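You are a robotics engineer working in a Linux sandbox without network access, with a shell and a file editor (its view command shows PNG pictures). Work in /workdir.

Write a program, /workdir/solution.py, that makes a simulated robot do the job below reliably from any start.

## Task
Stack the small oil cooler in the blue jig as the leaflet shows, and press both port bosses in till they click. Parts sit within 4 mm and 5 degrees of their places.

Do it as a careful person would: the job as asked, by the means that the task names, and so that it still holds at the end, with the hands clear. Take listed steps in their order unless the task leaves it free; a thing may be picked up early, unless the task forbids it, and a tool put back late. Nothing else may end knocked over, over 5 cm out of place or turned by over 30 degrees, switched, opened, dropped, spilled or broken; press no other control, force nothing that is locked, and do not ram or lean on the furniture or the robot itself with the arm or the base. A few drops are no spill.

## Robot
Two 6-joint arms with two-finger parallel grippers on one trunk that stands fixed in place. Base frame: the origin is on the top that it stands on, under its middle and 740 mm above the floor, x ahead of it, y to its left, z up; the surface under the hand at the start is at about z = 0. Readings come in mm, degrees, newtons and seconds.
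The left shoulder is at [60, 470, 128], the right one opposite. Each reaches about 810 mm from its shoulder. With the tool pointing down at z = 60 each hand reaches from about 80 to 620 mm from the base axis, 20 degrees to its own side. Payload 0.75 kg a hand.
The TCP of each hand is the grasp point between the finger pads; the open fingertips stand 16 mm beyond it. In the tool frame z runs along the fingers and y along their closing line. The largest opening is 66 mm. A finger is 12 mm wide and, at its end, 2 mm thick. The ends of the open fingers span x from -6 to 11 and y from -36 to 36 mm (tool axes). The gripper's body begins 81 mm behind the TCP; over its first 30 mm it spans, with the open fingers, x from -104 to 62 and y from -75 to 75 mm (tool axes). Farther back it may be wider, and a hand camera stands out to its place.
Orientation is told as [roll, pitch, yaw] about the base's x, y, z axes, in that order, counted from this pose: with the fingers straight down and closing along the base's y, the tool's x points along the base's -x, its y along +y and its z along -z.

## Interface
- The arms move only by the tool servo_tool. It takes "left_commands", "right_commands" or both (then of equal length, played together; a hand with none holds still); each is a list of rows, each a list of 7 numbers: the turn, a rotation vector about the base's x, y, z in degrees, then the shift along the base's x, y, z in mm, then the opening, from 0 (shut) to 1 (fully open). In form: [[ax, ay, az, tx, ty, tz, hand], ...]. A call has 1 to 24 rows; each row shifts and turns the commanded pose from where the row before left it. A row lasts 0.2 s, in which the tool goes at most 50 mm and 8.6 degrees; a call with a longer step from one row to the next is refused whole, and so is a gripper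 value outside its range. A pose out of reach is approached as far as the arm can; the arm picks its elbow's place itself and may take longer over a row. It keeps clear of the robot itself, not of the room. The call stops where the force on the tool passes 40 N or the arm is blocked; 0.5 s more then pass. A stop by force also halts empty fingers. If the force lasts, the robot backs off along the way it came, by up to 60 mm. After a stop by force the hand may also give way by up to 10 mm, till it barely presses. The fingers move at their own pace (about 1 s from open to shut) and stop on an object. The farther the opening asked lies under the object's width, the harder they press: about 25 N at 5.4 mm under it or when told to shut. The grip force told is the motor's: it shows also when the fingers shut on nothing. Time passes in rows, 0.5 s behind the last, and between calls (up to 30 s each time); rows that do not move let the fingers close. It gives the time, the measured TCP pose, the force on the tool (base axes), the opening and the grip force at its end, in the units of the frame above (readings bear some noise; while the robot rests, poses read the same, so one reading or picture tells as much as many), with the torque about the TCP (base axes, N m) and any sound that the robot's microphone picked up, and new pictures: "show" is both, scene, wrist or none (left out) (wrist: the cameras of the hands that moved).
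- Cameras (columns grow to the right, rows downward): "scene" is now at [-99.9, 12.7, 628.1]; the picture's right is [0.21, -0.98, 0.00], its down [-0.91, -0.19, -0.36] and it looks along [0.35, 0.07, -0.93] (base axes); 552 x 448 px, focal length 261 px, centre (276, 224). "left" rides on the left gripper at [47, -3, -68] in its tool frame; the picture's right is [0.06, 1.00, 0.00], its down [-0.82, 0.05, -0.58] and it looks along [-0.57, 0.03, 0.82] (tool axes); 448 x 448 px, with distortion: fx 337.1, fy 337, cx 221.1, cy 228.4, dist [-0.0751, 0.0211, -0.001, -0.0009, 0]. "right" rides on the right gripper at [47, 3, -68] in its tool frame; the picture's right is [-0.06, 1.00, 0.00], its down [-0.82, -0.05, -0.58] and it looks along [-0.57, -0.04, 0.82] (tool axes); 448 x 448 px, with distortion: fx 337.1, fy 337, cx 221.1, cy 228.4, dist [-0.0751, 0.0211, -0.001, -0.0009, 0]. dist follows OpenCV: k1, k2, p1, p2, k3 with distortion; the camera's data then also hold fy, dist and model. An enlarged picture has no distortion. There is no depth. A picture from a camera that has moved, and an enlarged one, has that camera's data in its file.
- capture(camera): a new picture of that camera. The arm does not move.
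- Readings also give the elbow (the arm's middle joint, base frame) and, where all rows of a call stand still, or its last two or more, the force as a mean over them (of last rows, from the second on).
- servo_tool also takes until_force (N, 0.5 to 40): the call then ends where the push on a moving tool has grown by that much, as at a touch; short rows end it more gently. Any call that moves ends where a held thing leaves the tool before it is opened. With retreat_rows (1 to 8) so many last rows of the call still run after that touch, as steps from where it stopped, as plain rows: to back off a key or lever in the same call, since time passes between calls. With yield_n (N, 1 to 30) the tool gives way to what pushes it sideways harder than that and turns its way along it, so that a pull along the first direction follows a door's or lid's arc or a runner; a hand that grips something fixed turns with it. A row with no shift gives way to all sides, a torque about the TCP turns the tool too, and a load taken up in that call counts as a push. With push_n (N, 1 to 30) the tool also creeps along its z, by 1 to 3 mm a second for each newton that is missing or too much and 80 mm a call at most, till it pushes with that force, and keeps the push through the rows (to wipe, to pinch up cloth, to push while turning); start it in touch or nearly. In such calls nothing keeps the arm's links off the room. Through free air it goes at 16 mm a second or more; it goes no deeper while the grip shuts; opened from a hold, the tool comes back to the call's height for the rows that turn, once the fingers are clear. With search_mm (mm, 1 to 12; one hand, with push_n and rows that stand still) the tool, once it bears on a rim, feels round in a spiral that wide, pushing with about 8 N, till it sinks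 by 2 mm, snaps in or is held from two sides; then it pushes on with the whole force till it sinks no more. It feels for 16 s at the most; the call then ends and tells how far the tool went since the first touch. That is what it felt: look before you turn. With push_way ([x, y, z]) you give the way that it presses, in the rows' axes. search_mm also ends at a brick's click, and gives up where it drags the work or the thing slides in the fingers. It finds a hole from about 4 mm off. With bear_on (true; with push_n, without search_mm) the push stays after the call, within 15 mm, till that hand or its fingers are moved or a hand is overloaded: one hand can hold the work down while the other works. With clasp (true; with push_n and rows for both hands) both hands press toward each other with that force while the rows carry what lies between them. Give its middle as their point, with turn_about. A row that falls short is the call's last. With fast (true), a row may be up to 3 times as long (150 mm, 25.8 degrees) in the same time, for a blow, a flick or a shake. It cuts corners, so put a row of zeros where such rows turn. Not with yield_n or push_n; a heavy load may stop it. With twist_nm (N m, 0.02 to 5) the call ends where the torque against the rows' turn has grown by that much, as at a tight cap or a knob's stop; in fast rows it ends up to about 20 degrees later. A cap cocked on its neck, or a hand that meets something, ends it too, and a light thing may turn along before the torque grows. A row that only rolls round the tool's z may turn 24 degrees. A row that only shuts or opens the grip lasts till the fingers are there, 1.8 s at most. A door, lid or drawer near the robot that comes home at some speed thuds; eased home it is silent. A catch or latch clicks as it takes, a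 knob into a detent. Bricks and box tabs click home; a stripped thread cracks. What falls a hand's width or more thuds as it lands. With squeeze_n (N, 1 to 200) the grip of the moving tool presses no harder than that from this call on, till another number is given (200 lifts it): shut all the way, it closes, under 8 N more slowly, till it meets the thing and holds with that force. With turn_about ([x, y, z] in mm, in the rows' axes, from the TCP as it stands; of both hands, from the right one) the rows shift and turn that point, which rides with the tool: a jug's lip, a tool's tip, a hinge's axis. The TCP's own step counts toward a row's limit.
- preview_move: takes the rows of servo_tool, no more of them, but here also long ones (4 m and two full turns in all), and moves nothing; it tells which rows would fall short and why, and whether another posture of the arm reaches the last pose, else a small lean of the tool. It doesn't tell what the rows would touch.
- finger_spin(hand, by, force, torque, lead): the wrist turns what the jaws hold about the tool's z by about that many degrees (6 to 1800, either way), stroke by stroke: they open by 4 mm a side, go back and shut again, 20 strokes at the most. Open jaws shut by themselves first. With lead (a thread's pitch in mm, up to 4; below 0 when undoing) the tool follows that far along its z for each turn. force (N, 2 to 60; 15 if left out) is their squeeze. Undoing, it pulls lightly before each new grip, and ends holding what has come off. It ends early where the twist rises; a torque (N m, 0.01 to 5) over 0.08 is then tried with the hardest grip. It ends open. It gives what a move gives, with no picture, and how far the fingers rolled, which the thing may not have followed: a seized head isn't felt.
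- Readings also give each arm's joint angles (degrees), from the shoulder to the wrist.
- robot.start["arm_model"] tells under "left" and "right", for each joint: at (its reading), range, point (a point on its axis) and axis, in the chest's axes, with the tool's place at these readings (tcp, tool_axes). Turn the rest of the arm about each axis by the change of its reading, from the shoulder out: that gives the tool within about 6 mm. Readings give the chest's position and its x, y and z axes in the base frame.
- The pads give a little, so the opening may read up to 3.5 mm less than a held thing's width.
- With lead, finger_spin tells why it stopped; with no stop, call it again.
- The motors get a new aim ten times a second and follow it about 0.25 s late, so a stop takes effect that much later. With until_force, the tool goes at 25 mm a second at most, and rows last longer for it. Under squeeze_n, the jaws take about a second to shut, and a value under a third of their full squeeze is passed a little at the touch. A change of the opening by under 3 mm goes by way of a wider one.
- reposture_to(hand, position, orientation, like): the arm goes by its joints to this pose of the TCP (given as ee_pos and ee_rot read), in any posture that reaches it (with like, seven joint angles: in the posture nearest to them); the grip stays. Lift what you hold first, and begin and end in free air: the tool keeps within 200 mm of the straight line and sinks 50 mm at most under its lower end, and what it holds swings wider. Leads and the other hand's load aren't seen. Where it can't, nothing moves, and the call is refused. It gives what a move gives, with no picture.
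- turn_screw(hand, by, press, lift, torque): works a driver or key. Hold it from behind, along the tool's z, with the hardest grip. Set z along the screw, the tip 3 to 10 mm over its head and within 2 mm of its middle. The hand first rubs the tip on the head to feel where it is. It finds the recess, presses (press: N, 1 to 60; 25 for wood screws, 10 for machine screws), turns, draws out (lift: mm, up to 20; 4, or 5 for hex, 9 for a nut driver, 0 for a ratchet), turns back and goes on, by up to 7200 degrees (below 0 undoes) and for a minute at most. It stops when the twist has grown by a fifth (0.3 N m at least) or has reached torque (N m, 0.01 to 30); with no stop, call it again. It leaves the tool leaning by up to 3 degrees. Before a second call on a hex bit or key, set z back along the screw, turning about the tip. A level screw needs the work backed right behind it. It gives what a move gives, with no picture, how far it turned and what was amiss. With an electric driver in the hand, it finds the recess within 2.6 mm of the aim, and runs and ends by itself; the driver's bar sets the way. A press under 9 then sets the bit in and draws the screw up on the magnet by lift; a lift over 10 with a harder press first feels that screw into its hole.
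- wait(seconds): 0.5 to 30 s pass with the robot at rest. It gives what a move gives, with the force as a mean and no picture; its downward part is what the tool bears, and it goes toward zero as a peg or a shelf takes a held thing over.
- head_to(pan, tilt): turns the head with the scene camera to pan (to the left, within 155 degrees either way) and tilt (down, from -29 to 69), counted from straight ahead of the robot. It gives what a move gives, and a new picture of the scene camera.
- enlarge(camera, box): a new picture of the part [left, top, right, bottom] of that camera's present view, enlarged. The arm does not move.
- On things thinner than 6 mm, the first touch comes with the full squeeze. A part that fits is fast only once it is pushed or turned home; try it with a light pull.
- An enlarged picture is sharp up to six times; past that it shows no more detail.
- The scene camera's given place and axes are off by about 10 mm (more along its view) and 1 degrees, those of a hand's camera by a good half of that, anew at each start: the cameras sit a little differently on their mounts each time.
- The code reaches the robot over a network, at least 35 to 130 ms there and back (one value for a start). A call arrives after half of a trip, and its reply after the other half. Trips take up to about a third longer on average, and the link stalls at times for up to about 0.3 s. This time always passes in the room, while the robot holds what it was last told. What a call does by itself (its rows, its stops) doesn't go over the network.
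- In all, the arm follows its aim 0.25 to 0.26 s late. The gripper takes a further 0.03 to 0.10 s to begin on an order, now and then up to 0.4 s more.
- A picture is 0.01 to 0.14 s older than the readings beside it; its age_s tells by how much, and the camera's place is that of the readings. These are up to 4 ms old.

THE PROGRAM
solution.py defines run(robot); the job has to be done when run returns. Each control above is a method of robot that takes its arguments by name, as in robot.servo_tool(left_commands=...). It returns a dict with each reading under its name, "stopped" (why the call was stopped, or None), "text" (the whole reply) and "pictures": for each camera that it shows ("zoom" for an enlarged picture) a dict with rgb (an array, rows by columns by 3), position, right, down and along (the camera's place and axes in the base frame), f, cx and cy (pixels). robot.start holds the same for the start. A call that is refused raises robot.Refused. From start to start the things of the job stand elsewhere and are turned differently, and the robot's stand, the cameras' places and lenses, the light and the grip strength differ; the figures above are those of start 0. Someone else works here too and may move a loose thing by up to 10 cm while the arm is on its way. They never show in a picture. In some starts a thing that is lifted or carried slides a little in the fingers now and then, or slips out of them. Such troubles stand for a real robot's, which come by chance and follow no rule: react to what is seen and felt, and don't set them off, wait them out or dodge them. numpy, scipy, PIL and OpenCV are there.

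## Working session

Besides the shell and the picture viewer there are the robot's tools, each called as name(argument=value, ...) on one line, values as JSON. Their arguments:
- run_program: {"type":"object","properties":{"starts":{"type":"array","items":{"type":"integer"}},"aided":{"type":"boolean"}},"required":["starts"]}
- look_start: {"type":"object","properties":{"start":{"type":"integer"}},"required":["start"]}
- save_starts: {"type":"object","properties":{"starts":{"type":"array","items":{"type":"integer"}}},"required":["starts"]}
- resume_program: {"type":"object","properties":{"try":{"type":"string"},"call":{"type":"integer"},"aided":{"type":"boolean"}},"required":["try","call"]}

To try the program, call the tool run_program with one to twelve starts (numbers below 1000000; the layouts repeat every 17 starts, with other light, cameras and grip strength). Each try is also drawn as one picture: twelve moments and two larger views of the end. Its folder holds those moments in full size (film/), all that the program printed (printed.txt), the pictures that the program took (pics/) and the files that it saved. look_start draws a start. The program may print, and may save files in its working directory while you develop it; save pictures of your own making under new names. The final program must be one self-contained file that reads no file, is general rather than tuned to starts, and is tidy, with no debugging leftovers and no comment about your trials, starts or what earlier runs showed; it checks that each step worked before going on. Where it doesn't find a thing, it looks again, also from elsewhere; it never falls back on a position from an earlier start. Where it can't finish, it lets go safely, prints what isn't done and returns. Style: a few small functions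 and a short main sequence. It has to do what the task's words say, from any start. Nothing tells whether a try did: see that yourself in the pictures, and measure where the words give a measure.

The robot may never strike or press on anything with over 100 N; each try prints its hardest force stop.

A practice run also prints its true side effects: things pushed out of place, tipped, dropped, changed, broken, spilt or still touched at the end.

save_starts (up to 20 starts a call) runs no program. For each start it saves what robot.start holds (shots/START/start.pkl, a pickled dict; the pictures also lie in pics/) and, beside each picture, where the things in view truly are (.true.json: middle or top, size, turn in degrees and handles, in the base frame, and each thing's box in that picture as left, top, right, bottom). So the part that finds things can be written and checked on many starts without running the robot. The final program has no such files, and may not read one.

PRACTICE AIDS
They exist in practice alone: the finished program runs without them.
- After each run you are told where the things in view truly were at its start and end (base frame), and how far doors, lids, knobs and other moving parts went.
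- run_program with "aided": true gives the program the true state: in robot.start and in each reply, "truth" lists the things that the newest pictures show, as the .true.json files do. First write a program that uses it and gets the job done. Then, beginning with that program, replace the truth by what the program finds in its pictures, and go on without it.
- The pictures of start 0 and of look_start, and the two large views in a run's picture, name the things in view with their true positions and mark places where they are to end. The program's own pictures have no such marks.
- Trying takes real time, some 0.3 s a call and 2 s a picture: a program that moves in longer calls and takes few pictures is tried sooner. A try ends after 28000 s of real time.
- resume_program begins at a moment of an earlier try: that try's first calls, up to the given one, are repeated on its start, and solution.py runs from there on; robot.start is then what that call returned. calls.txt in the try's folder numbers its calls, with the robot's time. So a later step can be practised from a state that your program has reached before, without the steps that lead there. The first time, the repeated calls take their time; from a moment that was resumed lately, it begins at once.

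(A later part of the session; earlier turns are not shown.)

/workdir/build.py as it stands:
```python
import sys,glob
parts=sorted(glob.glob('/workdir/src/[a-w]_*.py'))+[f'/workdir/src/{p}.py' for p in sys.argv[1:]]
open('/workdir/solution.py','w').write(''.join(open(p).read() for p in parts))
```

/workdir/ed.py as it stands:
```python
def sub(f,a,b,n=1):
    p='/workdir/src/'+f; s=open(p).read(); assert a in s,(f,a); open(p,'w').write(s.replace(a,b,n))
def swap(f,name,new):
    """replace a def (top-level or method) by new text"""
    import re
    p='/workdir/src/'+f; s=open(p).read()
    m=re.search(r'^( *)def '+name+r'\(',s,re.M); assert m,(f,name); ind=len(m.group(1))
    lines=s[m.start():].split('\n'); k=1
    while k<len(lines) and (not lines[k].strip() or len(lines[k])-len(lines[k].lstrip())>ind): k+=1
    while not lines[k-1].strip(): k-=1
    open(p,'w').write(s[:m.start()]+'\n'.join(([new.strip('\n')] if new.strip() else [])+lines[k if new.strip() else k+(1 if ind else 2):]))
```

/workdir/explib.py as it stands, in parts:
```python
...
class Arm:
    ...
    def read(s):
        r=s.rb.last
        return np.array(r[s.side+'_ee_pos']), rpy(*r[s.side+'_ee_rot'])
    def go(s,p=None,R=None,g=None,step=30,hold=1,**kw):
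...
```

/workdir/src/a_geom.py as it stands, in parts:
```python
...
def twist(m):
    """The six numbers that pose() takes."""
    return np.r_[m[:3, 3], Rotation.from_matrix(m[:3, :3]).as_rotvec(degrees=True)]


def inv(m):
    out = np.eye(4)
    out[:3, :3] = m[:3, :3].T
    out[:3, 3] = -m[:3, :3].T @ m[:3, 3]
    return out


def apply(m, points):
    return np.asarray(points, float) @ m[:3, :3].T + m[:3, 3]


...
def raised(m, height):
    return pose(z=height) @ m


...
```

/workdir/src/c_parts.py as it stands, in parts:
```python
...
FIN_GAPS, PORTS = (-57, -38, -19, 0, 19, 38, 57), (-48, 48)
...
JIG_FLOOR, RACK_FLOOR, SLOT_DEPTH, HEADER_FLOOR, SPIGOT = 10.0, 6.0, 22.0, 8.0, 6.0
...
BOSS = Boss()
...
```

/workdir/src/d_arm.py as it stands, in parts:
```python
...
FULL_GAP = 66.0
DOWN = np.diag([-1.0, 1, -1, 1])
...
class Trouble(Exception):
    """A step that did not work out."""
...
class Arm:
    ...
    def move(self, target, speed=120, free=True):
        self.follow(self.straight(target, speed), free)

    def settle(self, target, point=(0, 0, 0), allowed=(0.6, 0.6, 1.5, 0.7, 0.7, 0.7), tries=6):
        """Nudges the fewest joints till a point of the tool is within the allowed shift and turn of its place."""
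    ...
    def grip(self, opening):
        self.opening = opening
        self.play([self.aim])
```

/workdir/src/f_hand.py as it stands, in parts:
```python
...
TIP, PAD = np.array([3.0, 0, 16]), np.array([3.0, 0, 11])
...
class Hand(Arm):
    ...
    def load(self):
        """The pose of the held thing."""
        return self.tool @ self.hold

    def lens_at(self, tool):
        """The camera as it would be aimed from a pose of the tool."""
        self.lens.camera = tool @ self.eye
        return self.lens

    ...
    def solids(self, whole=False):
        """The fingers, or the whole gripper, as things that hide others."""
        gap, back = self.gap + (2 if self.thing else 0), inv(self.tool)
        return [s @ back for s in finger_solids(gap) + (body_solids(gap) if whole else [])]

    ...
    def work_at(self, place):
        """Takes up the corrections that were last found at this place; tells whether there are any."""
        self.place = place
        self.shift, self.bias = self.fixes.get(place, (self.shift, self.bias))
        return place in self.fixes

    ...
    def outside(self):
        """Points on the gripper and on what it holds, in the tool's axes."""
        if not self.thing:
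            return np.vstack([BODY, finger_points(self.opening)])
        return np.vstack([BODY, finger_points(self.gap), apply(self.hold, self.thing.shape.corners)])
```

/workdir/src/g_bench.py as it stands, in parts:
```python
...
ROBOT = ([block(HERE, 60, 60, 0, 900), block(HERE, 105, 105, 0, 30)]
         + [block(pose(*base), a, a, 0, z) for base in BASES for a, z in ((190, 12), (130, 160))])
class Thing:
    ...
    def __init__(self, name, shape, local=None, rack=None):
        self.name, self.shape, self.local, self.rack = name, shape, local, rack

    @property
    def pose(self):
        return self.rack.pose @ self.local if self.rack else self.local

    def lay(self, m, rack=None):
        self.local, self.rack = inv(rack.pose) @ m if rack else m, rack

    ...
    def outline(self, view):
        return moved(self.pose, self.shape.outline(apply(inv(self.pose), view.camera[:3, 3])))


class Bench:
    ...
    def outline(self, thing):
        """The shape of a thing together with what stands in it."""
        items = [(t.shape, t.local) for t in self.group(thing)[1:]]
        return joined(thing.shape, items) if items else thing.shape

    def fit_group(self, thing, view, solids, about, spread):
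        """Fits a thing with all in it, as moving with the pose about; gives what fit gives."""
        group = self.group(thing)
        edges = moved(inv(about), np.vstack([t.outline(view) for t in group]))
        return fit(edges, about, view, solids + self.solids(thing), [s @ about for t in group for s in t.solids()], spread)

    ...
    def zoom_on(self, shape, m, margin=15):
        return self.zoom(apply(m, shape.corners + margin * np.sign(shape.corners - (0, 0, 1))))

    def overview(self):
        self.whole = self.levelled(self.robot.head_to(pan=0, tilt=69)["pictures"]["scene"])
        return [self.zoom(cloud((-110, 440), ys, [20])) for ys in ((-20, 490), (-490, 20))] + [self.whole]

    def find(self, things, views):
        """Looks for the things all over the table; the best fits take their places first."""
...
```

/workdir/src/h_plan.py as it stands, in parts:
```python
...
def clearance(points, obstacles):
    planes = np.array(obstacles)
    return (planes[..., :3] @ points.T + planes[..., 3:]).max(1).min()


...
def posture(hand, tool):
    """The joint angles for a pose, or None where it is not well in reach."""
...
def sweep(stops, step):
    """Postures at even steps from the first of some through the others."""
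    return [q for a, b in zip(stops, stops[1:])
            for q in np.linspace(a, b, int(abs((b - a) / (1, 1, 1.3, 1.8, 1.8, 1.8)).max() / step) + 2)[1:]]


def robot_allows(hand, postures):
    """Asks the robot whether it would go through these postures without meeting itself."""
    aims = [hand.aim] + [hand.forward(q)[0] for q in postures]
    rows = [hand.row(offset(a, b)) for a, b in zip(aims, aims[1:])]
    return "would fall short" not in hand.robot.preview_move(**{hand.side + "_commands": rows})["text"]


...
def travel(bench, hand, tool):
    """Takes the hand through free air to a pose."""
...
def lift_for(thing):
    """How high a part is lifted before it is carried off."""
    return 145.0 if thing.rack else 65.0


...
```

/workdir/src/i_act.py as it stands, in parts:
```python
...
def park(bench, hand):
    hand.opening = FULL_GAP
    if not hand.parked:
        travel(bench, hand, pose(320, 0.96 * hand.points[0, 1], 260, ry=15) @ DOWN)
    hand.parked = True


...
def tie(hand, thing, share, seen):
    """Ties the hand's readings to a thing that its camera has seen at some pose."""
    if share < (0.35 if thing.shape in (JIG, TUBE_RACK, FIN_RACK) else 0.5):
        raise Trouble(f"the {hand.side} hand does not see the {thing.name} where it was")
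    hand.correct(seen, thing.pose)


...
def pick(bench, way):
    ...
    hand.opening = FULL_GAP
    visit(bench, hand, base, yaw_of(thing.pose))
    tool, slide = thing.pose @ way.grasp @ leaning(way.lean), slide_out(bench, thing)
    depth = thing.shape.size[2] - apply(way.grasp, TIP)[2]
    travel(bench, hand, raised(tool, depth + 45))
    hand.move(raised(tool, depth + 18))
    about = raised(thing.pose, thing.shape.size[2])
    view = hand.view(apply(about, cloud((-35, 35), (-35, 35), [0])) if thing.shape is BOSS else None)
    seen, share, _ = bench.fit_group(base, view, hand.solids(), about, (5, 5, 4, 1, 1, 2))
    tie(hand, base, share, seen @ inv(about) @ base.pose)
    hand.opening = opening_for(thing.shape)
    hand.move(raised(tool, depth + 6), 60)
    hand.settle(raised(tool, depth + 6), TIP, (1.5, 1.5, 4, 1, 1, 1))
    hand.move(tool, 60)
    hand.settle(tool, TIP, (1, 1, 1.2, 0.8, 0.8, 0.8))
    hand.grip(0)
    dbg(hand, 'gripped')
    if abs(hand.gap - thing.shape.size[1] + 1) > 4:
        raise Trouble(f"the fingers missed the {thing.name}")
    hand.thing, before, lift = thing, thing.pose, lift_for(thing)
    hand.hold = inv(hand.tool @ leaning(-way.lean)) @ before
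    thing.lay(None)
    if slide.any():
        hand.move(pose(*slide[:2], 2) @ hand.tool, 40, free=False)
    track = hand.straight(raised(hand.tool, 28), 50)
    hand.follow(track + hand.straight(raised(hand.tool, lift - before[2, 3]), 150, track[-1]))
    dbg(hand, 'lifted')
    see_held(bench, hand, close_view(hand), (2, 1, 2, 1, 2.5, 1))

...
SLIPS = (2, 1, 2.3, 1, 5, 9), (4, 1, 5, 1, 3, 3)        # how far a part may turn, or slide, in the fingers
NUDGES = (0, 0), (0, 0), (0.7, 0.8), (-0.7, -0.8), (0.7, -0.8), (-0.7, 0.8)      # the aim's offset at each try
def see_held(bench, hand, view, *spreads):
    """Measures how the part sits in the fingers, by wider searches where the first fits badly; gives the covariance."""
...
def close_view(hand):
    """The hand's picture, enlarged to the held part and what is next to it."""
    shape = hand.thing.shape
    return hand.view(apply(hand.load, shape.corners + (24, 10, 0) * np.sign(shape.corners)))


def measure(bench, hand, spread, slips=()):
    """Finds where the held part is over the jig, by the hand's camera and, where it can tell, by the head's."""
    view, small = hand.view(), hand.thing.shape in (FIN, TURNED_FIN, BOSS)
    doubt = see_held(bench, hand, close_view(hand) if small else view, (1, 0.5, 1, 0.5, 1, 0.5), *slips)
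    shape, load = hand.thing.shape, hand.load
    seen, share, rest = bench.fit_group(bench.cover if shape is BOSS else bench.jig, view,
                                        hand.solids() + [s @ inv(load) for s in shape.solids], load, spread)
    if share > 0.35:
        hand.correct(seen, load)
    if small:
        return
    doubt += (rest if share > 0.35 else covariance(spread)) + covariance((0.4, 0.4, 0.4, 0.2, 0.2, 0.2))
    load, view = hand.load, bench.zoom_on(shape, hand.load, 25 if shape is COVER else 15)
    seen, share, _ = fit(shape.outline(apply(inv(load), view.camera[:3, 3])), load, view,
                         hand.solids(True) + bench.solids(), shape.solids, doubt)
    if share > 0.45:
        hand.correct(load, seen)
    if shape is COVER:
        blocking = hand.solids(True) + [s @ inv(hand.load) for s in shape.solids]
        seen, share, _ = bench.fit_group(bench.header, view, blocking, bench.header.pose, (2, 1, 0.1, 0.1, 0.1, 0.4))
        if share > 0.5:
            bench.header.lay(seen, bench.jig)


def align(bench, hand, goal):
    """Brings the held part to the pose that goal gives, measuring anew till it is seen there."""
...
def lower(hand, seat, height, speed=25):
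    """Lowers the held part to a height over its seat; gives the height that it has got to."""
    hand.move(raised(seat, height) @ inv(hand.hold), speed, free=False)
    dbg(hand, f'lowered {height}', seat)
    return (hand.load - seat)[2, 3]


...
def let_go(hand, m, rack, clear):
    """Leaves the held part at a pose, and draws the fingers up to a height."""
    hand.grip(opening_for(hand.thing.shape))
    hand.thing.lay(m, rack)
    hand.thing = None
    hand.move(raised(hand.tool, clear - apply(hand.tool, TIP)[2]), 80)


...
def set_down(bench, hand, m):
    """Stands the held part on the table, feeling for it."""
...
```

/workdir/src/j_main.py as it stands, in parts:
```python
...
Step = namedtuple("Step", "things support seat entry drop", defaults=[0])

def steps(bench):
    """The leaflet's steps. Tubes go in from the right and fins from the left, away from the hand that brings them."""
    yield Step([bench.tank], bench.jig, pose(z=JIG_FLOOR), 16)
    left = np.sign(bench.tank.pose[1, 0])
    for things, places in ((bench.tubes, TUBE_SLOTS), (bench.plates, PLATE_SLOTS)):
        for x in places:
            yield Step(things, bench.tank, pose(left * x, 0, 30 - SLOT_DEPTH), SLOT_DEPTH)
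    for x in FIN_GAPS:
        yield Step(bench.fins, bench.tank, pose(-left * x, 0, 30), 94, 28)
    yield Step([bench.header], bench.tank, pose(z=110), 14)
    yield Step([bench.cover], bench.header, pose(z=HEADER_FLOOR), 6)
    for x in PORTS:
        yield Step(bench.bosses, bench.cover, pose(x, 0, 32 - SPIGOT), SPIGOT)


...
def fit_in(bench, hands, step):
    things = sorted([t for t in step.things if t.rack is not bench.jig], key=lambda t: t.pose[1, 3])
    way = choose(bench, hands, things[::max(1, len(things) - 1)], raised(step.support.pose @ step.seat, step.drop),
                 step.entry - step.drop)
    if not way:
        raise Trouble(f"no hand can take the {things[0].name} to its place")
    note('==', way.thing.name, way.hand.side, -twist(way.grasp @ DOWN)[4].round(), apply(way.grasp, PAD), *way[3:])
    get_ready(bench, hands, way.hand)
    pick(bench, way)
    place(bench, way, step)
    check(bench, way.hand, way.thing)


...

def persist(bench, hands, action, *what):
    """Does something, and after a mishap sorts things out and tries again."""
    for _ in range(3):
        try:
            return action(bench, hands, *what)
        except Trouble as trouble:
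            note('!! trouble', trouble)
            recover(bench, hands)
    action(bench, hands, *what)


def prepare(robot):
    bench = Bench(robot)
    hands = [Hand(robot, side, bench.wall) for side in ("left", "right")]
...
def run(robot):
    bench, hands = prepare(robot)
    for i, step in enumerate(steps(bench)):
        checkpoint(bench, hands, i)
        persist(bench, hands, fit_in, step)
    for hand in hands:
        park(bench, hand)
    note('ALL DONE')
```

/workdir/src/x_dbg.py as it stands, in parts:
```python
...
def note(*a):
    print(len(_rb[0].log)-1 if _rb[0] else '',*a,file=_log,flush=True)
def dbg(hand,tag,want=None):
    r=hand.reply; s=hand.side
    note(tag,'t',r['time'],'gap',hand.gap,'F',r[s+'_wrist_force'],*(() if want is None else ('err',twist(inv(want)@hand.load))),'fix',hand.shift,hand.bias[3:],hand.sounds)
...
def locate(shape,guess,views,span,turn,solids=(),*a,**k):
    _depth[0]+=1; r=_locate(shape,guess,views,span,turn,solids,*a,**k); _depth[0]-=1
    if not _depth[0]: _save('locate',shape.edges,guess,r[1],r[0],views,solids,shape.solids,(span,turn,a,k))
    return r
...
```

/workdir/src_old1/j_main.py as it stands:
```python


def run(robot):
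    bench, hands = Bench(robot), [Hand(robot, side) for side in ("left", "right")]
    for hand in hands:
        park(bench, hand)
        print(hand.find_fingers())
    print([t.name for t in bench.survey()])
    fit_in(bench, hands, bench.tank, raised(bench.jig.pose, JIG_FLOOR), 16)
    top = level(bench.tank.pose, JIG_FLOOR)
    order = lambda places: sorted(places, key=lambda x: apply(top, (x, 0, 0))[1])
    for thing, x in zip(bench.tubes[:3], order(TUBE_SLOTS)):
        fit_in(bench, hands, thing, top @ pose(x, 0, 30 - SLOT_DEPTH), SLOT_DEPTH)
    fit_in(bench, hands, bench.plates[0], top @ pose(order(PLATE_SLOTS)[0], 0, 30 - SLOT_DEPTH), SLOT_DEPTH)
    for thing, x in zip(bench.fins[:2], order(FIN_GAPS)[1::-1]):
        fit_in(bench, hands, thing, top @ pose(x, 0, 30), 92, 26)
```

```bash
cd /workdir; cat > tmp/e.py <<'E'
from ed import *
swap('i_act.py','visit','''
def sight_in(bench, hand, thing, view, about, spread):
    """Ties the hand more finely to a thing and all in it; spread is how far off the pose about may be."""
    seen, share, _ = bench.fit_group(thing, view, hand.solids(), about, spread)
    tie(hand, thing, share, seen @ inv(about) @ thing.pose)


def visit(bench, hand, thing, yaw):
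    """Takes the hand to where its camera sees the whole of a thing, unless it has been there before."""
    if hand.work_at(thing):
        return
    shape = bench.outline(thing)
    middle = apply(thing.pose, (0, 0, shape.edges[:, 2].mean()))
    for turn, pitch, distance in itertools.product((0, 35, -35, 180), (-10, 0, -25, 15, -40), (2.3, 2.9)):
        sight = hand.eye[:3, 3] + (distance + shape.size[0] / 400) * (TIP - hand.eye[:3, 3])
        tool = pose(*middle, rz=yaw + turn) @ pose(ry=-pitch) @ DOWN @ pose(*-sight)
        joints = posture(hand, tool)
        if (joints is not None and clearance(apply(tool, hand.outside()), ROBOT + bench.solids()) > 25
                and robot_allows(hand, sweep([hand.joints, joints], 30))):
            break
    else:
        raise Trouble(f"the {hand.side} hand gets no view of the {thing.name}")
    travel(bench, hand, tool)
    view = hand.view()
    tie(hand, thing, *locate(shape, thing.pose, [view], 40, 7, hand.solids() + bench.solids(thing), (8, 3, 3), lifts=(-12, 0, 12)))
    if shape.size[2] > 60:
        view.camera = hand.tool @ hand.eye
        sight_in(bench, hand, thing, view, raised(thing.pose, shape.size[2]), (4, 4, 5, 2, 2, 1))
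''')
sub('i_act.py','''    seen, share, _ = bench.fit_group(base, view, hand.solids(), about, (5, 5, 4, 1, 1, 2))
    tie(hand, base, share, seen @ inv(about) @ base.pose)
''','''    sight_in(bench, hand, base, view, about, (5, 5, 4, 1, 1, 2))
''')
sub('i_act.py','''    if abs(hand.gap - thing.shape.size[1] + 1) > 4:
        raise Trouble(f"the fingers missed the {thing.name}")
    hand.thing, before, lift = thing, thing.pose, lift_for(thing)
''','''    if not hand.grips(thing):
        raise Trouble(f"the fingers missed the {thing.name}")
    before, lift = thing.pose, lift_for(thing)
    hand.thing, thing.home = thing, (thing.rack, thing.local if thing.rack else pose(*slide) @ before)
''')
sub('g_bench.py','''        self.name, self.shape, self.local, self.rack = name, shape, local, rack
''','''        self.name, self.shape, self.local, self.rack = name, shape, local, rack
        self.home = rack, local     # where it was taken from
''')
sub('f_hand.py','''    def lens_at(''','''    def grips(self, thing):
        return abs(self.gap - thing.shape.size[1] + 1) < 4

    def lens_at(''')
sub('i_act.py','''def measure(bench, hand, spread, slips=()):
    """Finds where the held part is over the jig, by the hand's camera and, where it can tell, by the head's."""
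    view, small''','''def measure(bench, hand, spread, slips=()):
    """Finds where the held part is over its place, by the hand's camera and, where it can tell, by the head's."""
    view, small''')
sub('i_act.py','bench.fit_group(bench.cover if shape is BOSS else bench.jig, view,','bench.fit_group(bench.cover if shape is BOSS else hand.place, view,')
sub('i_act.py','''    if small:
        return
''','''    if small or hand.place is not bench.jig:
        return
''')
swap('i_act.py','enter','''
def enter(hand, seat, step):
    """Feeds the part into its seat by stages; tells whether it got home. A boss has to be heard to snap."""
    if hand.thing.shape is not BOSS:
        return (lower(hand, seat, step.entry - 14) < step.entry - min(6, step.entry / 2)
                and lower(hand, seat, step.drop or -2, 50) < step.drop + 8)
    hand.sounds = ""
    for height in (0, -5, -9, -13, -17):
        reached = lower(hand, seat, height)
        if "snap" in hand.sounds or height < 0 and reached > SPIGOT - 2:
            break
    return "snap" in hand.sounds
''')
swap('i_act.py','place','''
def place(bench, hand, step, turn, height):
    """Carries the held part to a height over its seat, sets it in, and lets go."""
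    thing, base = hand.thing, step.support.rack or step.support

    def seat(above=0.0, nudge=(0, 0)):
        return step.support.pose @ pose(*nudge, above) @ step.seat @ pose(rz=turn)

    hand.work_at(base)
    over = seat(height - seat()[2, 3])
    travel(bench, hand, over @ inv(hand.hold))
    see_held(bench, hand, close_view(hand), (1, 0.5, 1, 0.5, 1, 0.5), *SLIPS)
    hand.settle(over @ inv(hand.hold), hand.hold[:3, 3], (2.5, 2.5, 4, 2, 2, 2))
    for attempt, nudge in enumerate(NUDGES):
        hand.move(seat(step.entry + 14) @ inv(hand.hold))
        measure(bench, hand, (4, 4, 3, 1.2, 1.2, 1.5), SLIPS if attempt else ())
        dbg(hand, 'first', seat(step.entry + 14))
        hand.move(seat(step.entry + 4, nudge) @ inv(hand.hold), 60)
        align(bench, hand, lambda: seat(step.entry + 4, nudge))
        if not hand.grips(thing):
            raise Trouble(f"the {thing.name} has left the fingers")
        if enter(hand, seat(0, nudge), step):
            return let_go(hand, seat(), base, seat(max(thing.shape.size[2], step.entry) + 20)[2, 3])
    raise Trouble(f"the {thing.name} does not go in")
''')
sub('j_main.py','    place(bench, way, step)\n','    place(bench, way.hand, step, way.turn, way.height)\n')
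swap('j_main.py','recover','''
def put_back(bench, hand):
    """Returns the held part to where it was taken from."""
    rack, m = hand.thing.home
    if rack:
        place(bench, hand, Step([], rack, m, rack.shape.size[2] - RACK_FLOOR), 0, 145)
    else:
        hand.work_at(hand.thing)
        set_down(bench, hand, m)


def free_hands(bench, hands):
    """Lifts the hands out of the work, puts back what they hold, and parks them."""
    for hand in hands:
        if hand.parked:
            continue
        if not (hand.thing and hand.grips(hand.thing)):
            hand.thing = None
            hand.grip(FULL_GAP)
        lowest = apply(hand.tool, hand.outside())[:, 2].min()
        for rise in np.linspace(max(150 - lowest, 30), 0, 6):
            if posture(hand, raised(hand.tool, rise)) is not None:
                hand.move(raised(hand.tool, rise), 80, free=False)
                break
        if hand.thing:
            put_back(bench, hand)
        park(bench, hand)


def recover(bench, hands):
    """Frees the hands after a mishap, and looks anew for the parts."""
    free_hands(bench, hands)
    loose = [t for t in bench.loose if not t.rack]
    missing = bench.find(loose, bench.overview())
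    for thing in [t for t in bench.things if t.local is None and t.home[0]]:
        thing.rack, thing.local = thing.home
        share, seen = locate(thing.shape, thing.pose, [bench.zoom_on(thing.shape, thing.pose)], 6, 2, bench.solids(thing), (3, 0.5, 0.5), 0.7)
        note('rack?', share, twist(inv(thing.pose) @ seen))
        if share < 0.6:
            thing.lay(None)
            missing.append(thing)
    note('recovered', [t.name for t in missing], [twist(t.pose)[[0, 1, 5]] for t in loose if t.local is not None])
    for hand, thing in itertools.product(hands, loose):
        hand.fixes.pop(thing, None)
    if missing:
        raise Trouble(f"the {missing[0].name} is lost")
''')
swap('j_main.py','persist','''
def persist(bench, hands, action, *what):
    """Does something, and after a mishap sorts things out and tries again."""
    for attempt in range(TRIES):
        try:
            if attempt:
                recover(bench, hands)
            return action(bench, hands, *what)
        except (Trouble, bench.robot.Refused) as trouble:
            note('!! trouble', trouble)
            if attempt == TRIES - 1:
                raise
''')
sub('j_main.py','''def steps(bench):''','''TRIES = 5


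def steps(bench):''')
sub('j_main.py','''

TRIES = 5''','''TRIES = 5''')
sub('j_main.py','''    for x in FIN_GAPS:
        yield Step(bench.fins, bench.tank, pose(-left * x, 0, 30), 94, 28)''','''    for x in FIN_GAPS:
        yield Step(bench.fins, bench.tank, pose(-left * x, 0, 30), 94, next(DROPS))''')
open('src/x_dbg.py','a').write('''DROPS=itertools.cycle([0,18,0,10])
''')
E
PYTHONPATH=. python3 tmp/e.py; sed -n 1,16p src/j_main.py; python3 - <<'E'
import json
print(json.load(open('/workdir/shots/2/pics/000_scene.true.json')).__repr__()[:900])
E
```

```text
# ---------------------------------------------------------------- the job

# Parts to take one from, the thing that carries its seat, the seat on that, the height of the seat's mouth,
# and the height from which the part is let slide home by itself.
Step = namedtuple("Step", "things support seat entry drop", defaults=[0])
TRIES = 5


def steps(bench):
    """The leaflet's steps. Tubes go in from the right and fins from the left, away from the hand that brings them."""
    yield Step([bench.tank], bench.jig, pose(z=JIG_FLOOR), 16)
    left = np.sign(bench.tank.pose[1, 0])
    for things, places in ((bench.tubes, TUBE_SLOTS), (bench.plates, PLATE_SLOTS)):
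        for x in places:
{'time_s': 0.0, 'things': [{'name': 'lower tank', 'centre': [13.0, 155.0, 15.0], 'size': [160.0, 54.0, 30.0], 'yaw': 177.0, 'tilt': 0, 'foot_top_z': [0.0, 30.0], 'box': [183, 245, 212, 314]}, {'name': 'flat tube', 'centre': [160.0, 310.0, 64.0], 'size': [8.0, 36.0, 116.0], 'yaw': -90.0, 'tilt': 0, 'foot_top_z': [6.0, 122.0], 'box': [112, 208, 139, 236]}, {'name': 'flat tube', 'centre': [160.0, 280.0, 64.0], 'size': [8.0, 36.0, 116.0], 'yaw': -90.0, 'tilt': 0, 'foot_top_z': [6.0, 122.0], 'box': [125, 206, 150, 235]}, {'name': 'flat tube', 'centre': [160.0, 250.0, 64.0], 'size': [8.0, 36.0, 116.0], 'yaw': -90.0, 'tilt': 0, 'foot_top_z': [6.0, 122.0], 'box': [139, 204, 162, 233]}, {'name': 'flat tube', 'centre': [161.0, 220.0, 64.0], 'size': [8.0, 36.0, 116.0], 'yaw': -90.0, 'tilt': 0, 'foot_top_z': [6.0, 122.0], 'box': [153, 203, 174, 232]}, {'name': 'flat tube', 'centre': [161.0, 190.0, 6
```

```bash
cd /workdir; python3 - <<'E'
s=open('src/j_main.py').read()
s=s.replace("    note('ALL DONE')\n","    note('ALL DONE')\n    bench.overview()\n")
open('src/j_main.py','w').write(s)
E
python3 build.py x_dbg; python3 -m pyflakes solution.py 2>/dev/null | head; python3 -c "import ast;ast.parse(open('/workdir/solution.py').read())"
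```

```text
(no output)
```

run_program(starts=[7,9,1,15,14,12,13,16], aided=true)

```text
start 7: the program ran to its end; ended at 1760 s after 1235 calls; force stops 0; side effects: stack boss0 is still touched; picture: runs/027_start7/film.png
truly, at the start (base frame, mm): lower tank middle [16.0, 249.0, 15.0], turned -105.0 degrees; flat tube middle [241.0, 416.0, 64.0], turned -85.0 degrees; flat tube middle [244.0, 386.0, 64.0], turned -85.0 degrees; flat tube middle [247.0, 356.0, 64.0], turned -85.0 degrees; flat tube middle [250.0, 326.0, 64.0], turned -85.0 degrees; flat tube middle [253.0, 296.0, 64.0], turned -85.0 degrees; flat tube middle [255.0, 266.0, 64.0], turned -85.0 degrees; side plate middle [238.0, 447.0, 64.0], turned -85.0 degrees; side plate middle [258.0, 234.0, 64.0], turned -85.0 degrees; fin strip middle [299.0, -74.0, 46.0], turned -98.0 degrees; fin strip middle [294.0, -103.0, 46.0], turned -98.0 degrees; fin strip middle [290.0, -133.0, 46.0], turned -98.0 degrees; fin strip middle [286.0, -163.0, 46.0], turned -98.0 degrees; fin strip middle [282.0, -192.0, 46.0], turned -98.0 degrees; fin strip middle [277.0, -222.0, 46.0], turned -98.0 degrees; fin strip middle [273.0, -252.0, 46.0], turned -98.0 degrees
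truly, at the end (base frame, mm): lower tank middle [170.0, 49.0, 25.0], turned -90.0 degrees; flat tube middle [171.0, 95.0, 76.0], turned -90.0 degrees; flat tube middle [170.0, 76.0, 76.0], turned -90.0 degrees; flat tube middle [170.0, 57.0, 76.0], turned -90.0 degrees; flat tube middle [170.0, 38.0, 76.0], turned -90.0 degrees; flat tube middle [170.0, 19.0, 76.0], turned -90.0 degrees; flat tube middle [170.0, 0.0, 76.0], turned -90.0 degrees; fin strip middle [170.0, 105.0, 80.0], turned -90.0 degrees; fin strip middle [171.0, 67.0, 80.0], turned -90.0 degrees; fin strip middle [169.0, 48.0, 80.0], turned -90.0 degrees; fin strip middle [170.0, 29.0, 80.0], turned -90.0 degrees; fin strip middle [169.0, 10.0, 80.0], turned -90.0 degrees; fin strip middle [170.0, -9.0, 80.0], turned -90.0 degrees; fin strip middle [170.0, 86.0, 80.0], turned 90.0 degrees; header plate middle [171.0, 46.0, 127.0], turned 90.0 degrees; upper tank middle [171.0, 45.0, 144.0], turned -90.0 degrees
hat)
  File "solution.py", line 1324, in fit_in
    place(bench, way.hand, step, way.turn, way.height)
    ~~~~~^^^^^^^^^^^^^^^^^^^^^^^^^^^^^^^^^^^^^^^^^^^^^
  File "solution.py", line 1260, in place
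    raise Trouble(f"the {thing.name} does not go in")
<run_path>.Trouble: the boss 2 does not go in

start 9: the program ran to its end; ended at 1040 s after 709 calls; force stops 0; side effects: none; picture: runs/027_start9/film.png
truly, at the start (base frame, mm): lower tank middle [146.0, 303.0, 15.0], turned -122.0 degrees; flat tube middle [276.0, 361.0, 64.0], turned -77.0 degrees; flat tube middle [283.0, 332.0, 64.0], turned -77.0 degrees; flat tube middle [290.0, 303.0, 64.0], turned -77.0 degrees; flat tube middle [296.0, 273.0, 64.0], turned -77.0 degrees; flat tube middle [303.0, 244.0, 64.0], turned -77.0 degrees; flat tube middle [310.0, 215.0, 64.0], turned -77.0 degrees; side plate middle [270.0, 388.0, 64.0], turned -77.0 degrees; side plate middle [317.0, 184.0, 64.0], turned -77.0 degrees; fin strip middle [303.0, -207.0, 46.0], turned -108.0 degrees; fin strip middle [294.0, -236.0, 46.0], turned -108.0 degrees; fin strip middle [285.0, -264.0, 46.0], turned -108.0 degrees; fin strip middle [275.0, -293.0, 46.0], turned -108.0 degrees; fin strip middle [266.0, -321.0, 46.0], turned -108.0 degrees; fin strip middle [257.0, -350.0, 46.0], turned -108.0 degrees; fin strip middle [247.0, -379.0, 46.0], turned -108.0 degrees
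truly, at the end (base frame, mm): lower tank middle [170.0, 0.0, 25.0], turned -90.0 degrees; flat tube middle [170.0, 47.0, 76.0], turned -90.0 degrees; flat tube middle [170.0, 28.0, 76.0], turned -90.0 degrees; flat tube middle [170.0, 9.0, 76.0], turned -90.0 degrees; flat tube middle [170.0, -10.0, 76.0], turned -90.0 degrees; flat tube middle [170.0, -29.0, 76.0], turned -90.0 degrees; flat tube middle [170.0, -48.0, 76.0], turned -90.0 degrees; side plate middle [170.0, -65.0, 76.0], turned -90.0 degrees; fin strip middle [170.0, 57.0, 80.0], turned 90.0 degrees; fin strip middle [166.0, 38.0, 80.0], turned -90.0 degrees; fin strip middle [169.0, 18.0, 80.0], turned -90.0 degrees; fin strip middle [169.0, -1.0, 80.0], turned -90.0 degrees; fin strip middle [169.0, -20.0, 80.0], turned -90.0 degrees; fin strip middle [170.0, -38.0, 80.0], turned -90.0 degrees; fin strip middle [171.0, -57.0, 80.0], turned -90.0 degrees; header plate middle [170.0, 0.0, 127.0], turned -90.0 degrees

start 1: the program ran to its end; ended at 1543 s after 1168 calls; force stops 0; side effects: stack boss0 is still touched; picture: runs/027_start1/film.png
truly, at the start (base frame, mm): lower tank middle [185.0, 330.0, 15.0], turned 83.0 degrees; flat tube middle [315.0, 312.0, 64.0], turned -97.0 degrees; flat tube middle [311.0, 282.0, 64.0], turned -97.0 degrees; flat tube middle [308.0, 252.0, 64.0], turned -97.0 degrees; flat tube middle [304.0, 223.0, 64.0], turned -97.0 degrees; flat tube middle [301.0, 193.0, 64.0], turned -97.0 degrees; flat tube middle [298.0, 163.0, 64.0], turned -97.0 degrees; side plate middle [318.0, 340.0, 64.0], turned -97.0 degrees; side plate middle [294.0, 131.0, 64.0], turned -97.0 degrees; fin strip middle [312.0, -209.0, 46.0], turned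 -92.0 degrees; fin strip middle [311.0, -239.0, 46.0], turned -92.0 degrees; fin strip middle [310.0, -269.0, 46.0], turned -92.0 degrees; fin strip middle [308.0, -299.0, 46.0], turned -92.0 degrees; fin strip middle [307.0, -329.0, 46.0], turned -92.0 degrees; fin strip middle [306.0, -359.0, 46.0], turned -92.0 degrees; fin strip middle [305.0, -389.0, 46.0], turned -92.0 degrees
truly, at the end (base frame, mm): lower tank middle [171.0, -1.0, 25.0], turned -90.0 degrees; flat tube middle [171.0, 45.0, 76.0], turned -90.0 degrees; flat tube middle [171.0, 26.0, 76.0], turned -90.0 degrees; flat tube middle [171.0, 7.0, 76.0], turned -90.0 degrees; flat tube middle [171.0, -12.0, 76.0], turned -90.0 degrees; side plate middle [171.0, 62.0, 76.0], turned -90.0 degrees; fin strip middle [171.0, 36.0, 80.0], turned -90.0 degrees; fin strip middle [172.0, 17.0, 80.0], turned -90.0 degrees; fin strip middle [170.0, -2.0, 80.0], turned -90.0 degrees; fin strip middle [171.0, -21.0, 80.0], turned -90.0 degrees; fin strip middle [170.0, -40.0, 80.0], turned -90.0 degrees; fin strip middle [169.0, -59.0, 80.0], turned -90.0 degrees; fin strip middle [171.0, 55.0, 80.0], turned -90.0 degrees; header plate middle [171.0, -4.0, 127.0], turned 90.0 degrees; upper tank middle [172.0, -4.0, 144.0], turned 90.0 degrees; port boss middle [148.0, 54.0, 171.0], turned -134.0 degrees
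hat)
  File "solution.py", line 1324, in fit_in
    place(bench, way.hand, step, way.turn, way.height)
    ~~~~~^^^^^^^^^^^^^^^^^^^^^^^^^^^^^^^^^^^^^^^^^^^^^
  File "solution.py", line 1260, in place
    raise Trouble(f"the {thing.name} does not go in")
<run_path>.Trouble: the boss 2 does not go in

start 15: the program ran to its end; ended at 1059 s after 748 calls; force stops 0; side effects: none; picture: runs/027_start15/film.png
truly, at the start (base frame, mm): lower tank middle [93.0, 170.0, 15.0], turned -146.0 degrees; flat tube middle [301.0, 382.0, 64.0], turned -86.0 degrees; flat tube middle [303.0, 352.0, 64.0], turned -86.0 degrees; flat tube middle [305.0, 322.0, 64.0], turned -86.0 degrees; flat tube middle [307.0, 292.0, 64.0], turned -86.0 degrees; flat tube middle [309.0, 262.0, 64.0], turned -86.0 degrees; flat tube middle [311.0, 232.0, 64.0], turned -86.0 degrees; side plate middle [299.0, 409.0, 64.0], turned -86.0 degrees; side plate middle [313.0, 200.0, 64.0], turned -86.0 degrees; fin strip middle [267.0, -176.0, 46.0], turned -77.0 degrees; fin strip middle [274.0, -206.0, 46.0], turned -77.0 degrees; fin strip middle [280.0, -235.0, 46.0], turned -77.0 degrees; fin strip middle [287.0, -264.0, 46.0], turned -77.0 degrees; fin strip middle [293.0, -293.0, 46.0], turned -77.0 degrees; fin strip middle [300.0, -323.0, 46.0], turned -77.0 degrees; fin strip middle [306.0, -352.0, 46.0], turned -77.0 degrees
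truly, at the end (base frame, mm): lower tank middle [170.0, 0.0, 25.0], turned -90.0 degrees; flat tube middle [170.0, 48.0, 76.0], turned -90.0 degrees; flat tube middle [170.0, 29.0, 76.0], turned -90.0 degrees; flat tube middle [170.0, 10.0, 76.0], turned -89.0 degrees; flat tube middle [170.0, -9.0, 76.0], turned -90.0 degrees; flat tube middle [170.0, -28.0, 76.0], turned -90.0 degrees; flat tube middle [170.0, -47.0, 76.0], turned -90.0 degrees; side plate middle [170.0, -64.0, 76.0], turned -90.0 degrees; fin strip middle [168.0, 58.0, 80.0], turned -89.0 degrees; fin strip middle [169.0, 39.0, 80.0], turned -90.0 degrees; fin strip middle [168.0, 20.0, 80.0], turned -89.0 degrees; fin strip middle [168.0, 1.0, 80.0], turned -89.0 degrees; fin strip middle [169.0, -18.0, 80.0], turned -90.0 degrees; fin strip middle [168.0, -37.0, 80.0], turned -90.0 degrees; fin strip middle [169.0, -56.0, 80.0], turned -90.0 degrees; header plate middle [170.0, 2.0, 127.0], turned 90.0 degrees

start 14: the program ran to its end; ended at 1153 s after 873 calls; force stops 0; side effects: none; picture: runs/027_start14/film.png
truly, at the start (base frame, mm): lower tank middle [119.0, 310.0, 15.0], turned 74.0 degrees; flat tube middle [306.0, 195.0, 64.0], turned -91.0 degrees; flat tube middle [305.0, 165.0, 64.0], turned -91.0 degrees; flat tube middle [304.0, 135.0, 64.0], turned -91.0 degrees; flat tube middle [304.0, 105.0, 64.0], turned -91.0 degrees; flat tube middle [303.0, 75.0, 64.0], turned -91.0 degrees; flat tube middle [302.0, 45.0, 64.0], turned -91.0 degrees; side plate middle [307.0, 223.0, 64.0], turned -91.0 degrees; side plate middle [301.0, 13.0, 64.0], turned -91.0 degrees; fin strip middle [245.0, -290.0, 46.0], turned -90.0 degrees; fin strip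 middle [245.0, -320.0, 46.0], turned -90.0 degrees; fin strip middle [245.0, -350.0, 46.0], turned -90.0 degrees; fin strip middle [245.0, -380.0, 46.0], turned -90.0 degrees; fin strip middle [245.0, -410.0, 46.0], turned -90.0 degrees; fin strip middle [245.0, -440.0, 46.0], turned -90.0 degrees; fin strip middle [245.0, -470.0, 46.0], turned -90.0 degrees
truly, at the end (base frame, mm): lower tank middle [170.0, -100.0, 25.0], turned -90.0 degrees; flat tube middle [170.0, -109.0, 76.0], turned -90.0 degrees; flat tube middle [170.0, -90.0, 76.0], turned -90.0 degrees; flat tube middle [170.0, -52.0, 76.0], turned -90.0 degrees; flat tube middle [170.0, -71.0, 76.0], turned -90.0 degrees; flat tube middle [170.0, -128.0, 76.0], turned -90.0 degrees; flat tube middle [170.0, -147.0, 76.0], turned -90.0 degrees; side plate middle [171.0, -35.0, 76.0], turned -90.0 degrees; side plate middle [169.0, -164.0, 76.0], turned -90.0 degrees; fin strip middle [171.0, -43.0, 80.0], turned -90.0 degrees; fin strip middle [171.0, -62.0, 80.0], turned -90.0 degrees; fin strip middle [170.0, -81.0, 80.0], turned -90.0 degrees; fin strip middle [170.0, -100.0, 80.0], turned -90.0 degrees; fin strip middle [171.0, -119.0, 80.0], turned -90.0 degrees; fin strip middle [170.0, -138.0, 80.0], turned -90.0 degrees; fin strip middle [170.0, -157.0, 80.0], turned 90.0 degrees

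start 12: the program ran to its end; ended at 610 s after 391 calls; force stops 0; side effects: none; picture: runs/027_start12/film.png
truly, at the start (base frame, mm): lower tank middle [272.0, -16.0, 15.0], turned 89.0 degrees; flat tube middle [243.0, 397.0, 64.0], turned -99.0 degrees; flat tube middle [239.0, 367.0, 64.0], turned -99.0 degrees; flat tube middle [234.0, 338.0, 64.0], turned -99.0 degrees; flat tube middle [230.0, 308.0, 64.0], turned -99.0 degrees; flat tube middle [225.0, 279.0, 64.0], turned -99.0 degrees; flat tube middle [220.0, 249.0, 64.0], turned -99.0 degrees; side plate middle [248.0, 425.0, 64.0], turned -99.0 degrees; side plate middle [216.0, 217.0, 64.0], turned -99.0 degrees; fin strip middle [270.0, -162.0, 46.0], turned -105.0 degrees; fin strip middle [262.0, -191.0, 46.0], turned -105.0 degrees; fin strip middle [254.0, -220.0, 46.0], turned -105.0 degrees; fin strip middle [247.0, -249.0, 46.0], turned -105.0 degrees; fin strip middle [239.0, -278.0, 46.0], turned -105.0 degrees; fin strip middle [231.0, -307.0, 46.0], turned -105.0 degrees; fin strip middle [223.0, -336.0, 46.0], turned -105.0 degrees
truly, at the end (base frame, mm): lower tank middle [170.0, 0.0, 25.0], turned 90.0 degrees; flat tube middle [169.0, 48.0, 76.0], turned -90.0 degrees; flat tube middle [170.0, 29.0, 76.0], turned -90.0 degrees; flat tube middle [170.0, 10.0, 76.0], turned -90.0 degrees; flat tube middle [170.0, -9.0, 76.0], turned -90.0 degrees; flat tube middle [170.0, -28.0, 76.0], turned -90.0 degrees; flat tube middle [170.0, -47.0, 76.0], turned -90.0 degrees; side plate middle [170.0, 65.0, 76.0], turned -90.0 degrees; side plate middle [171.0, -65.0, 76.0], turned -90.0 degrees; fin strip middle [270.0, -162.0, 46.0], turned -105.0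 degrees; fin strip middle [262.0, -191.0, 46.0], turned -105.0 degrees; fin strip middle [254.0, -220.0, 46.0], turned -105.0 degrees; fin strip middle [247.0, -249.0, 46.0], turned -105.0 degrees; fin strip middle [239.0, -278.0, 46.0], turned -105.0 degrees; fin strip middle [231.0, -307.0, 46.0], turned -105.0 degrees; fin strip middle [223.0, -336.0, 46.0], turned -105.0 degrees
^^^^^^^^^^^^^^^^^^^^^^^^^^^^^^^^^^^^^^^^^^^^^^^^^^^^^^^^^^^^^^^^^^^^^^^^^^^^^^^^^^^^^^^^^^^^^^^^^^^^^^^^
  File "solution.py", line 1070, in tie
    raise Trouble(f"the {hand.side} hand does not see the {thing.name} where it was")
<run_path>.Trouble: the right hand does not see the jig where it was

start 13: the program ran to its end; ended at 1048 s after 1326 calls; force stops 0; side effects: none; picture: runs/027_start13/film.png
truly, at the start (base frame, mm): lower tank middle [47.0, 171.0, 15.0], turned -78.0 degrees; flat tube middle [174.0, 221.0, 64.0], turned -60.0 degrees; flat tube middle [189.0, 195.0, 64.0], turned -60.0 degrees; flat tube middle [204.0, 169.0, 64.0], turned -60.0 degrees; flat tube middle [219.0, 143.0, 64.0], turned -60.0 degrees; flat tube middle [234.0, 117.0, 64.0], turned -60.0 degrees; flat tube middle [249.0, 91.0, 64.0], turned -60.0 degrees; side plate middle [160.0, 245.0, 64.0], turned -60.0 degrees; side plate middle [265.0, 63.0, 64.0], turned -60.0 degrees; fin strip middle [225.0, -254.0, 46.0], turned -85.0 degrees; fin strip middle [227.0, -284.0, 46.0], turned -85.0 degrees; fin strip middle [230.0, -313.0, 46.0], turned -85.0 degrees; fin strip middle [232.0, -343.0, 46.0], turned -85.0 degrees; fin strip middle [235.0, -373.0, 46.0], turned -85.0 degrees; fin strip middle [237.0, -403.0, 46.0], turned -85.0 degrees; fin strip middle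 [240.0, -433.0, 46.0], turned -85.0 degrees
truly, at the end (base frame, mm): lower tank middle [120.0, -50.0, 25.0], turned -90.0 degrees; flat tube middle [120.0, -78.0, 76.0], turned -90.0 degrees; flat tube middle [120.0, -59.0, 76.0], turned -90.0 degrees; flat tube middle [120.0, -2.0, 76.0], turned -90.0 degrees; flat tube middle [120.0, -21.0, 76.0], turned -90.0 degrees; flat tube middle [120.0, -40.0, 76.0], turned -90.0 degrees; flat tube middle [120.0, -97.0, 76.0], turned -90.0 degrees; side plate middle [120.0, 15.0, 76.0], turned -90.0 degrees; side plate middle [120.0, -114.0, 76.0], turned -90.0 degrees; fin strip middle [119.0, 8.0, 80.0], turned -90.0 degrees; fin strip middle [120.0, -11.0, 80.0], turned -90.0 degrees; fin strip middle [120.0, -31.0, 80.0], turned -90.0 degrees; fin strip middle [119.0, -50.0, 80.0], turned -90.0 degrees; fin strip middle [120.0, -69.0, 80.0], turned -90.0 degrees; fin strip middle [120.0, -88.0, 80.0], turned -90.0 degrees; fin strip middle [119.0, -107.0, 80.0], turned -90.0 degrees
    ~~~~~~~^^^^^^^^^^^^^^^^^^^^^^^^^^^^
  File "solution.py", line 1406, in persist
    return action(bench, hands, *what)
  File "solution.py", line 1320, in fit_in
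    raise Trouble(f"no hand can take the {things[0].name} to its place")
<run_path>.Trouble: no hand can take the boss 2 to its place

start 16: the program ran to its end; ended at 818 s after 551 calls; force stops 0; side effects: none; picture: runs/027_start16/film.png
truly, at the start (base frame, mm): lower tank middle [77.0, 314.0, 15.0], turned -45.0 degrees; flat tube middle [237.0, 316.0, 64.0], turned -95.0 degrees; flat tube middle [234.0, 286.0, 64.0], turned -95.0 degrees; flat tube middle [231.0, 256.0, 64.0], turned -95.0 degrees; flat tube middle [229.0, 226.0, 64.0], turned -95.0 degrees; flat tube middle [226.0, 196.0, 64.0], turned -95.0 degrees; flat tube middle [223.0, 166.0, 64.0], turned -95.0 degrees; side plate middle [239.0, 344.0, 64.0], turned -95.0 degrees; side plate middle [220.0, 134.0, 64.0], turned -95.0 degrees; fin strip middle [304.0, -136.0, 46.0], turned -106.0 degrees; fin strip middle [295.0, -165.0, 46.0], turned -106.0 degrees; fin strip middle [287.0, -194.0, 46.0], turned -106.0 degrees; fin strip middle [278.0, -223.0, 46.0], turned -106.0 degrees; fin strip middle [270.0, -251.0, 46.0], turned -106.0 degrees; fin strip middle [261.0, -280.0, 46.0], turned -106.0 degrees; fin strip middle [253.0, -309.0, 46.0], turned -106.0 degrees
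truly, at the end (base frame, mm): lower tank middle [171.0, -51.0, 25.0], turned 90.0 degrees; flat tube middle [171.0, -98.0, 76.0], turned -90.0 degrees; flat tube middle [171.0, -79.0, 76.0], turned -90.0 degrees; flat tube middle [170.0, -3.0, 76.0], turned -90.0 degrees; flat tube middle [170.0, -22.0, 76.0], turned -90.0 degrees; flat tube middle [171.0, -41.0, 76.0], turned -90.0 degrees; flat tube middle [170.0, -60.0, 76.0], turned -90.0 degrees; side plate middle [171.0, 14.0, 76.0], turned -90.0 degrees; side plate middle [170.0, -116.0, 76.0], turned -90.0 degrees; fin strip middle [171.0, 6.0, 80.0], turned -90.0 degrees; fin strip middle [171.0, -12.0, 80.0], turned -91.0 degrees; fin strip middle [170.0, -32.0, 80.0], turned -90.0 degrees; fin strip middle [170.0, -51.0, 80.0], turned -90.0 degrees; fin strip middle [171.0, -70.0, 80.0], turned -90.0 degrees; fin strip middle [171.0, -89.0, 80.0], turned -91.0 degrees; fin strip middle [170.0, -108.0, 80.0], turned -90.0 degrees
, hands, fit_in, step)
    ~~~~~~~^^^^^^^^^^^^^^^^^^^^^^^^^^^^
  File "solution.py", line 1405, in persist
    recover(bench, hands)
    ~~~~~~~^^^^^^^^^^^^^^
  File "solution.py", line 1397, in recover
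    raise Trouble(f"the {missing[0].name} is lost")
<run_path>.Trouble: the header plate is lost
```

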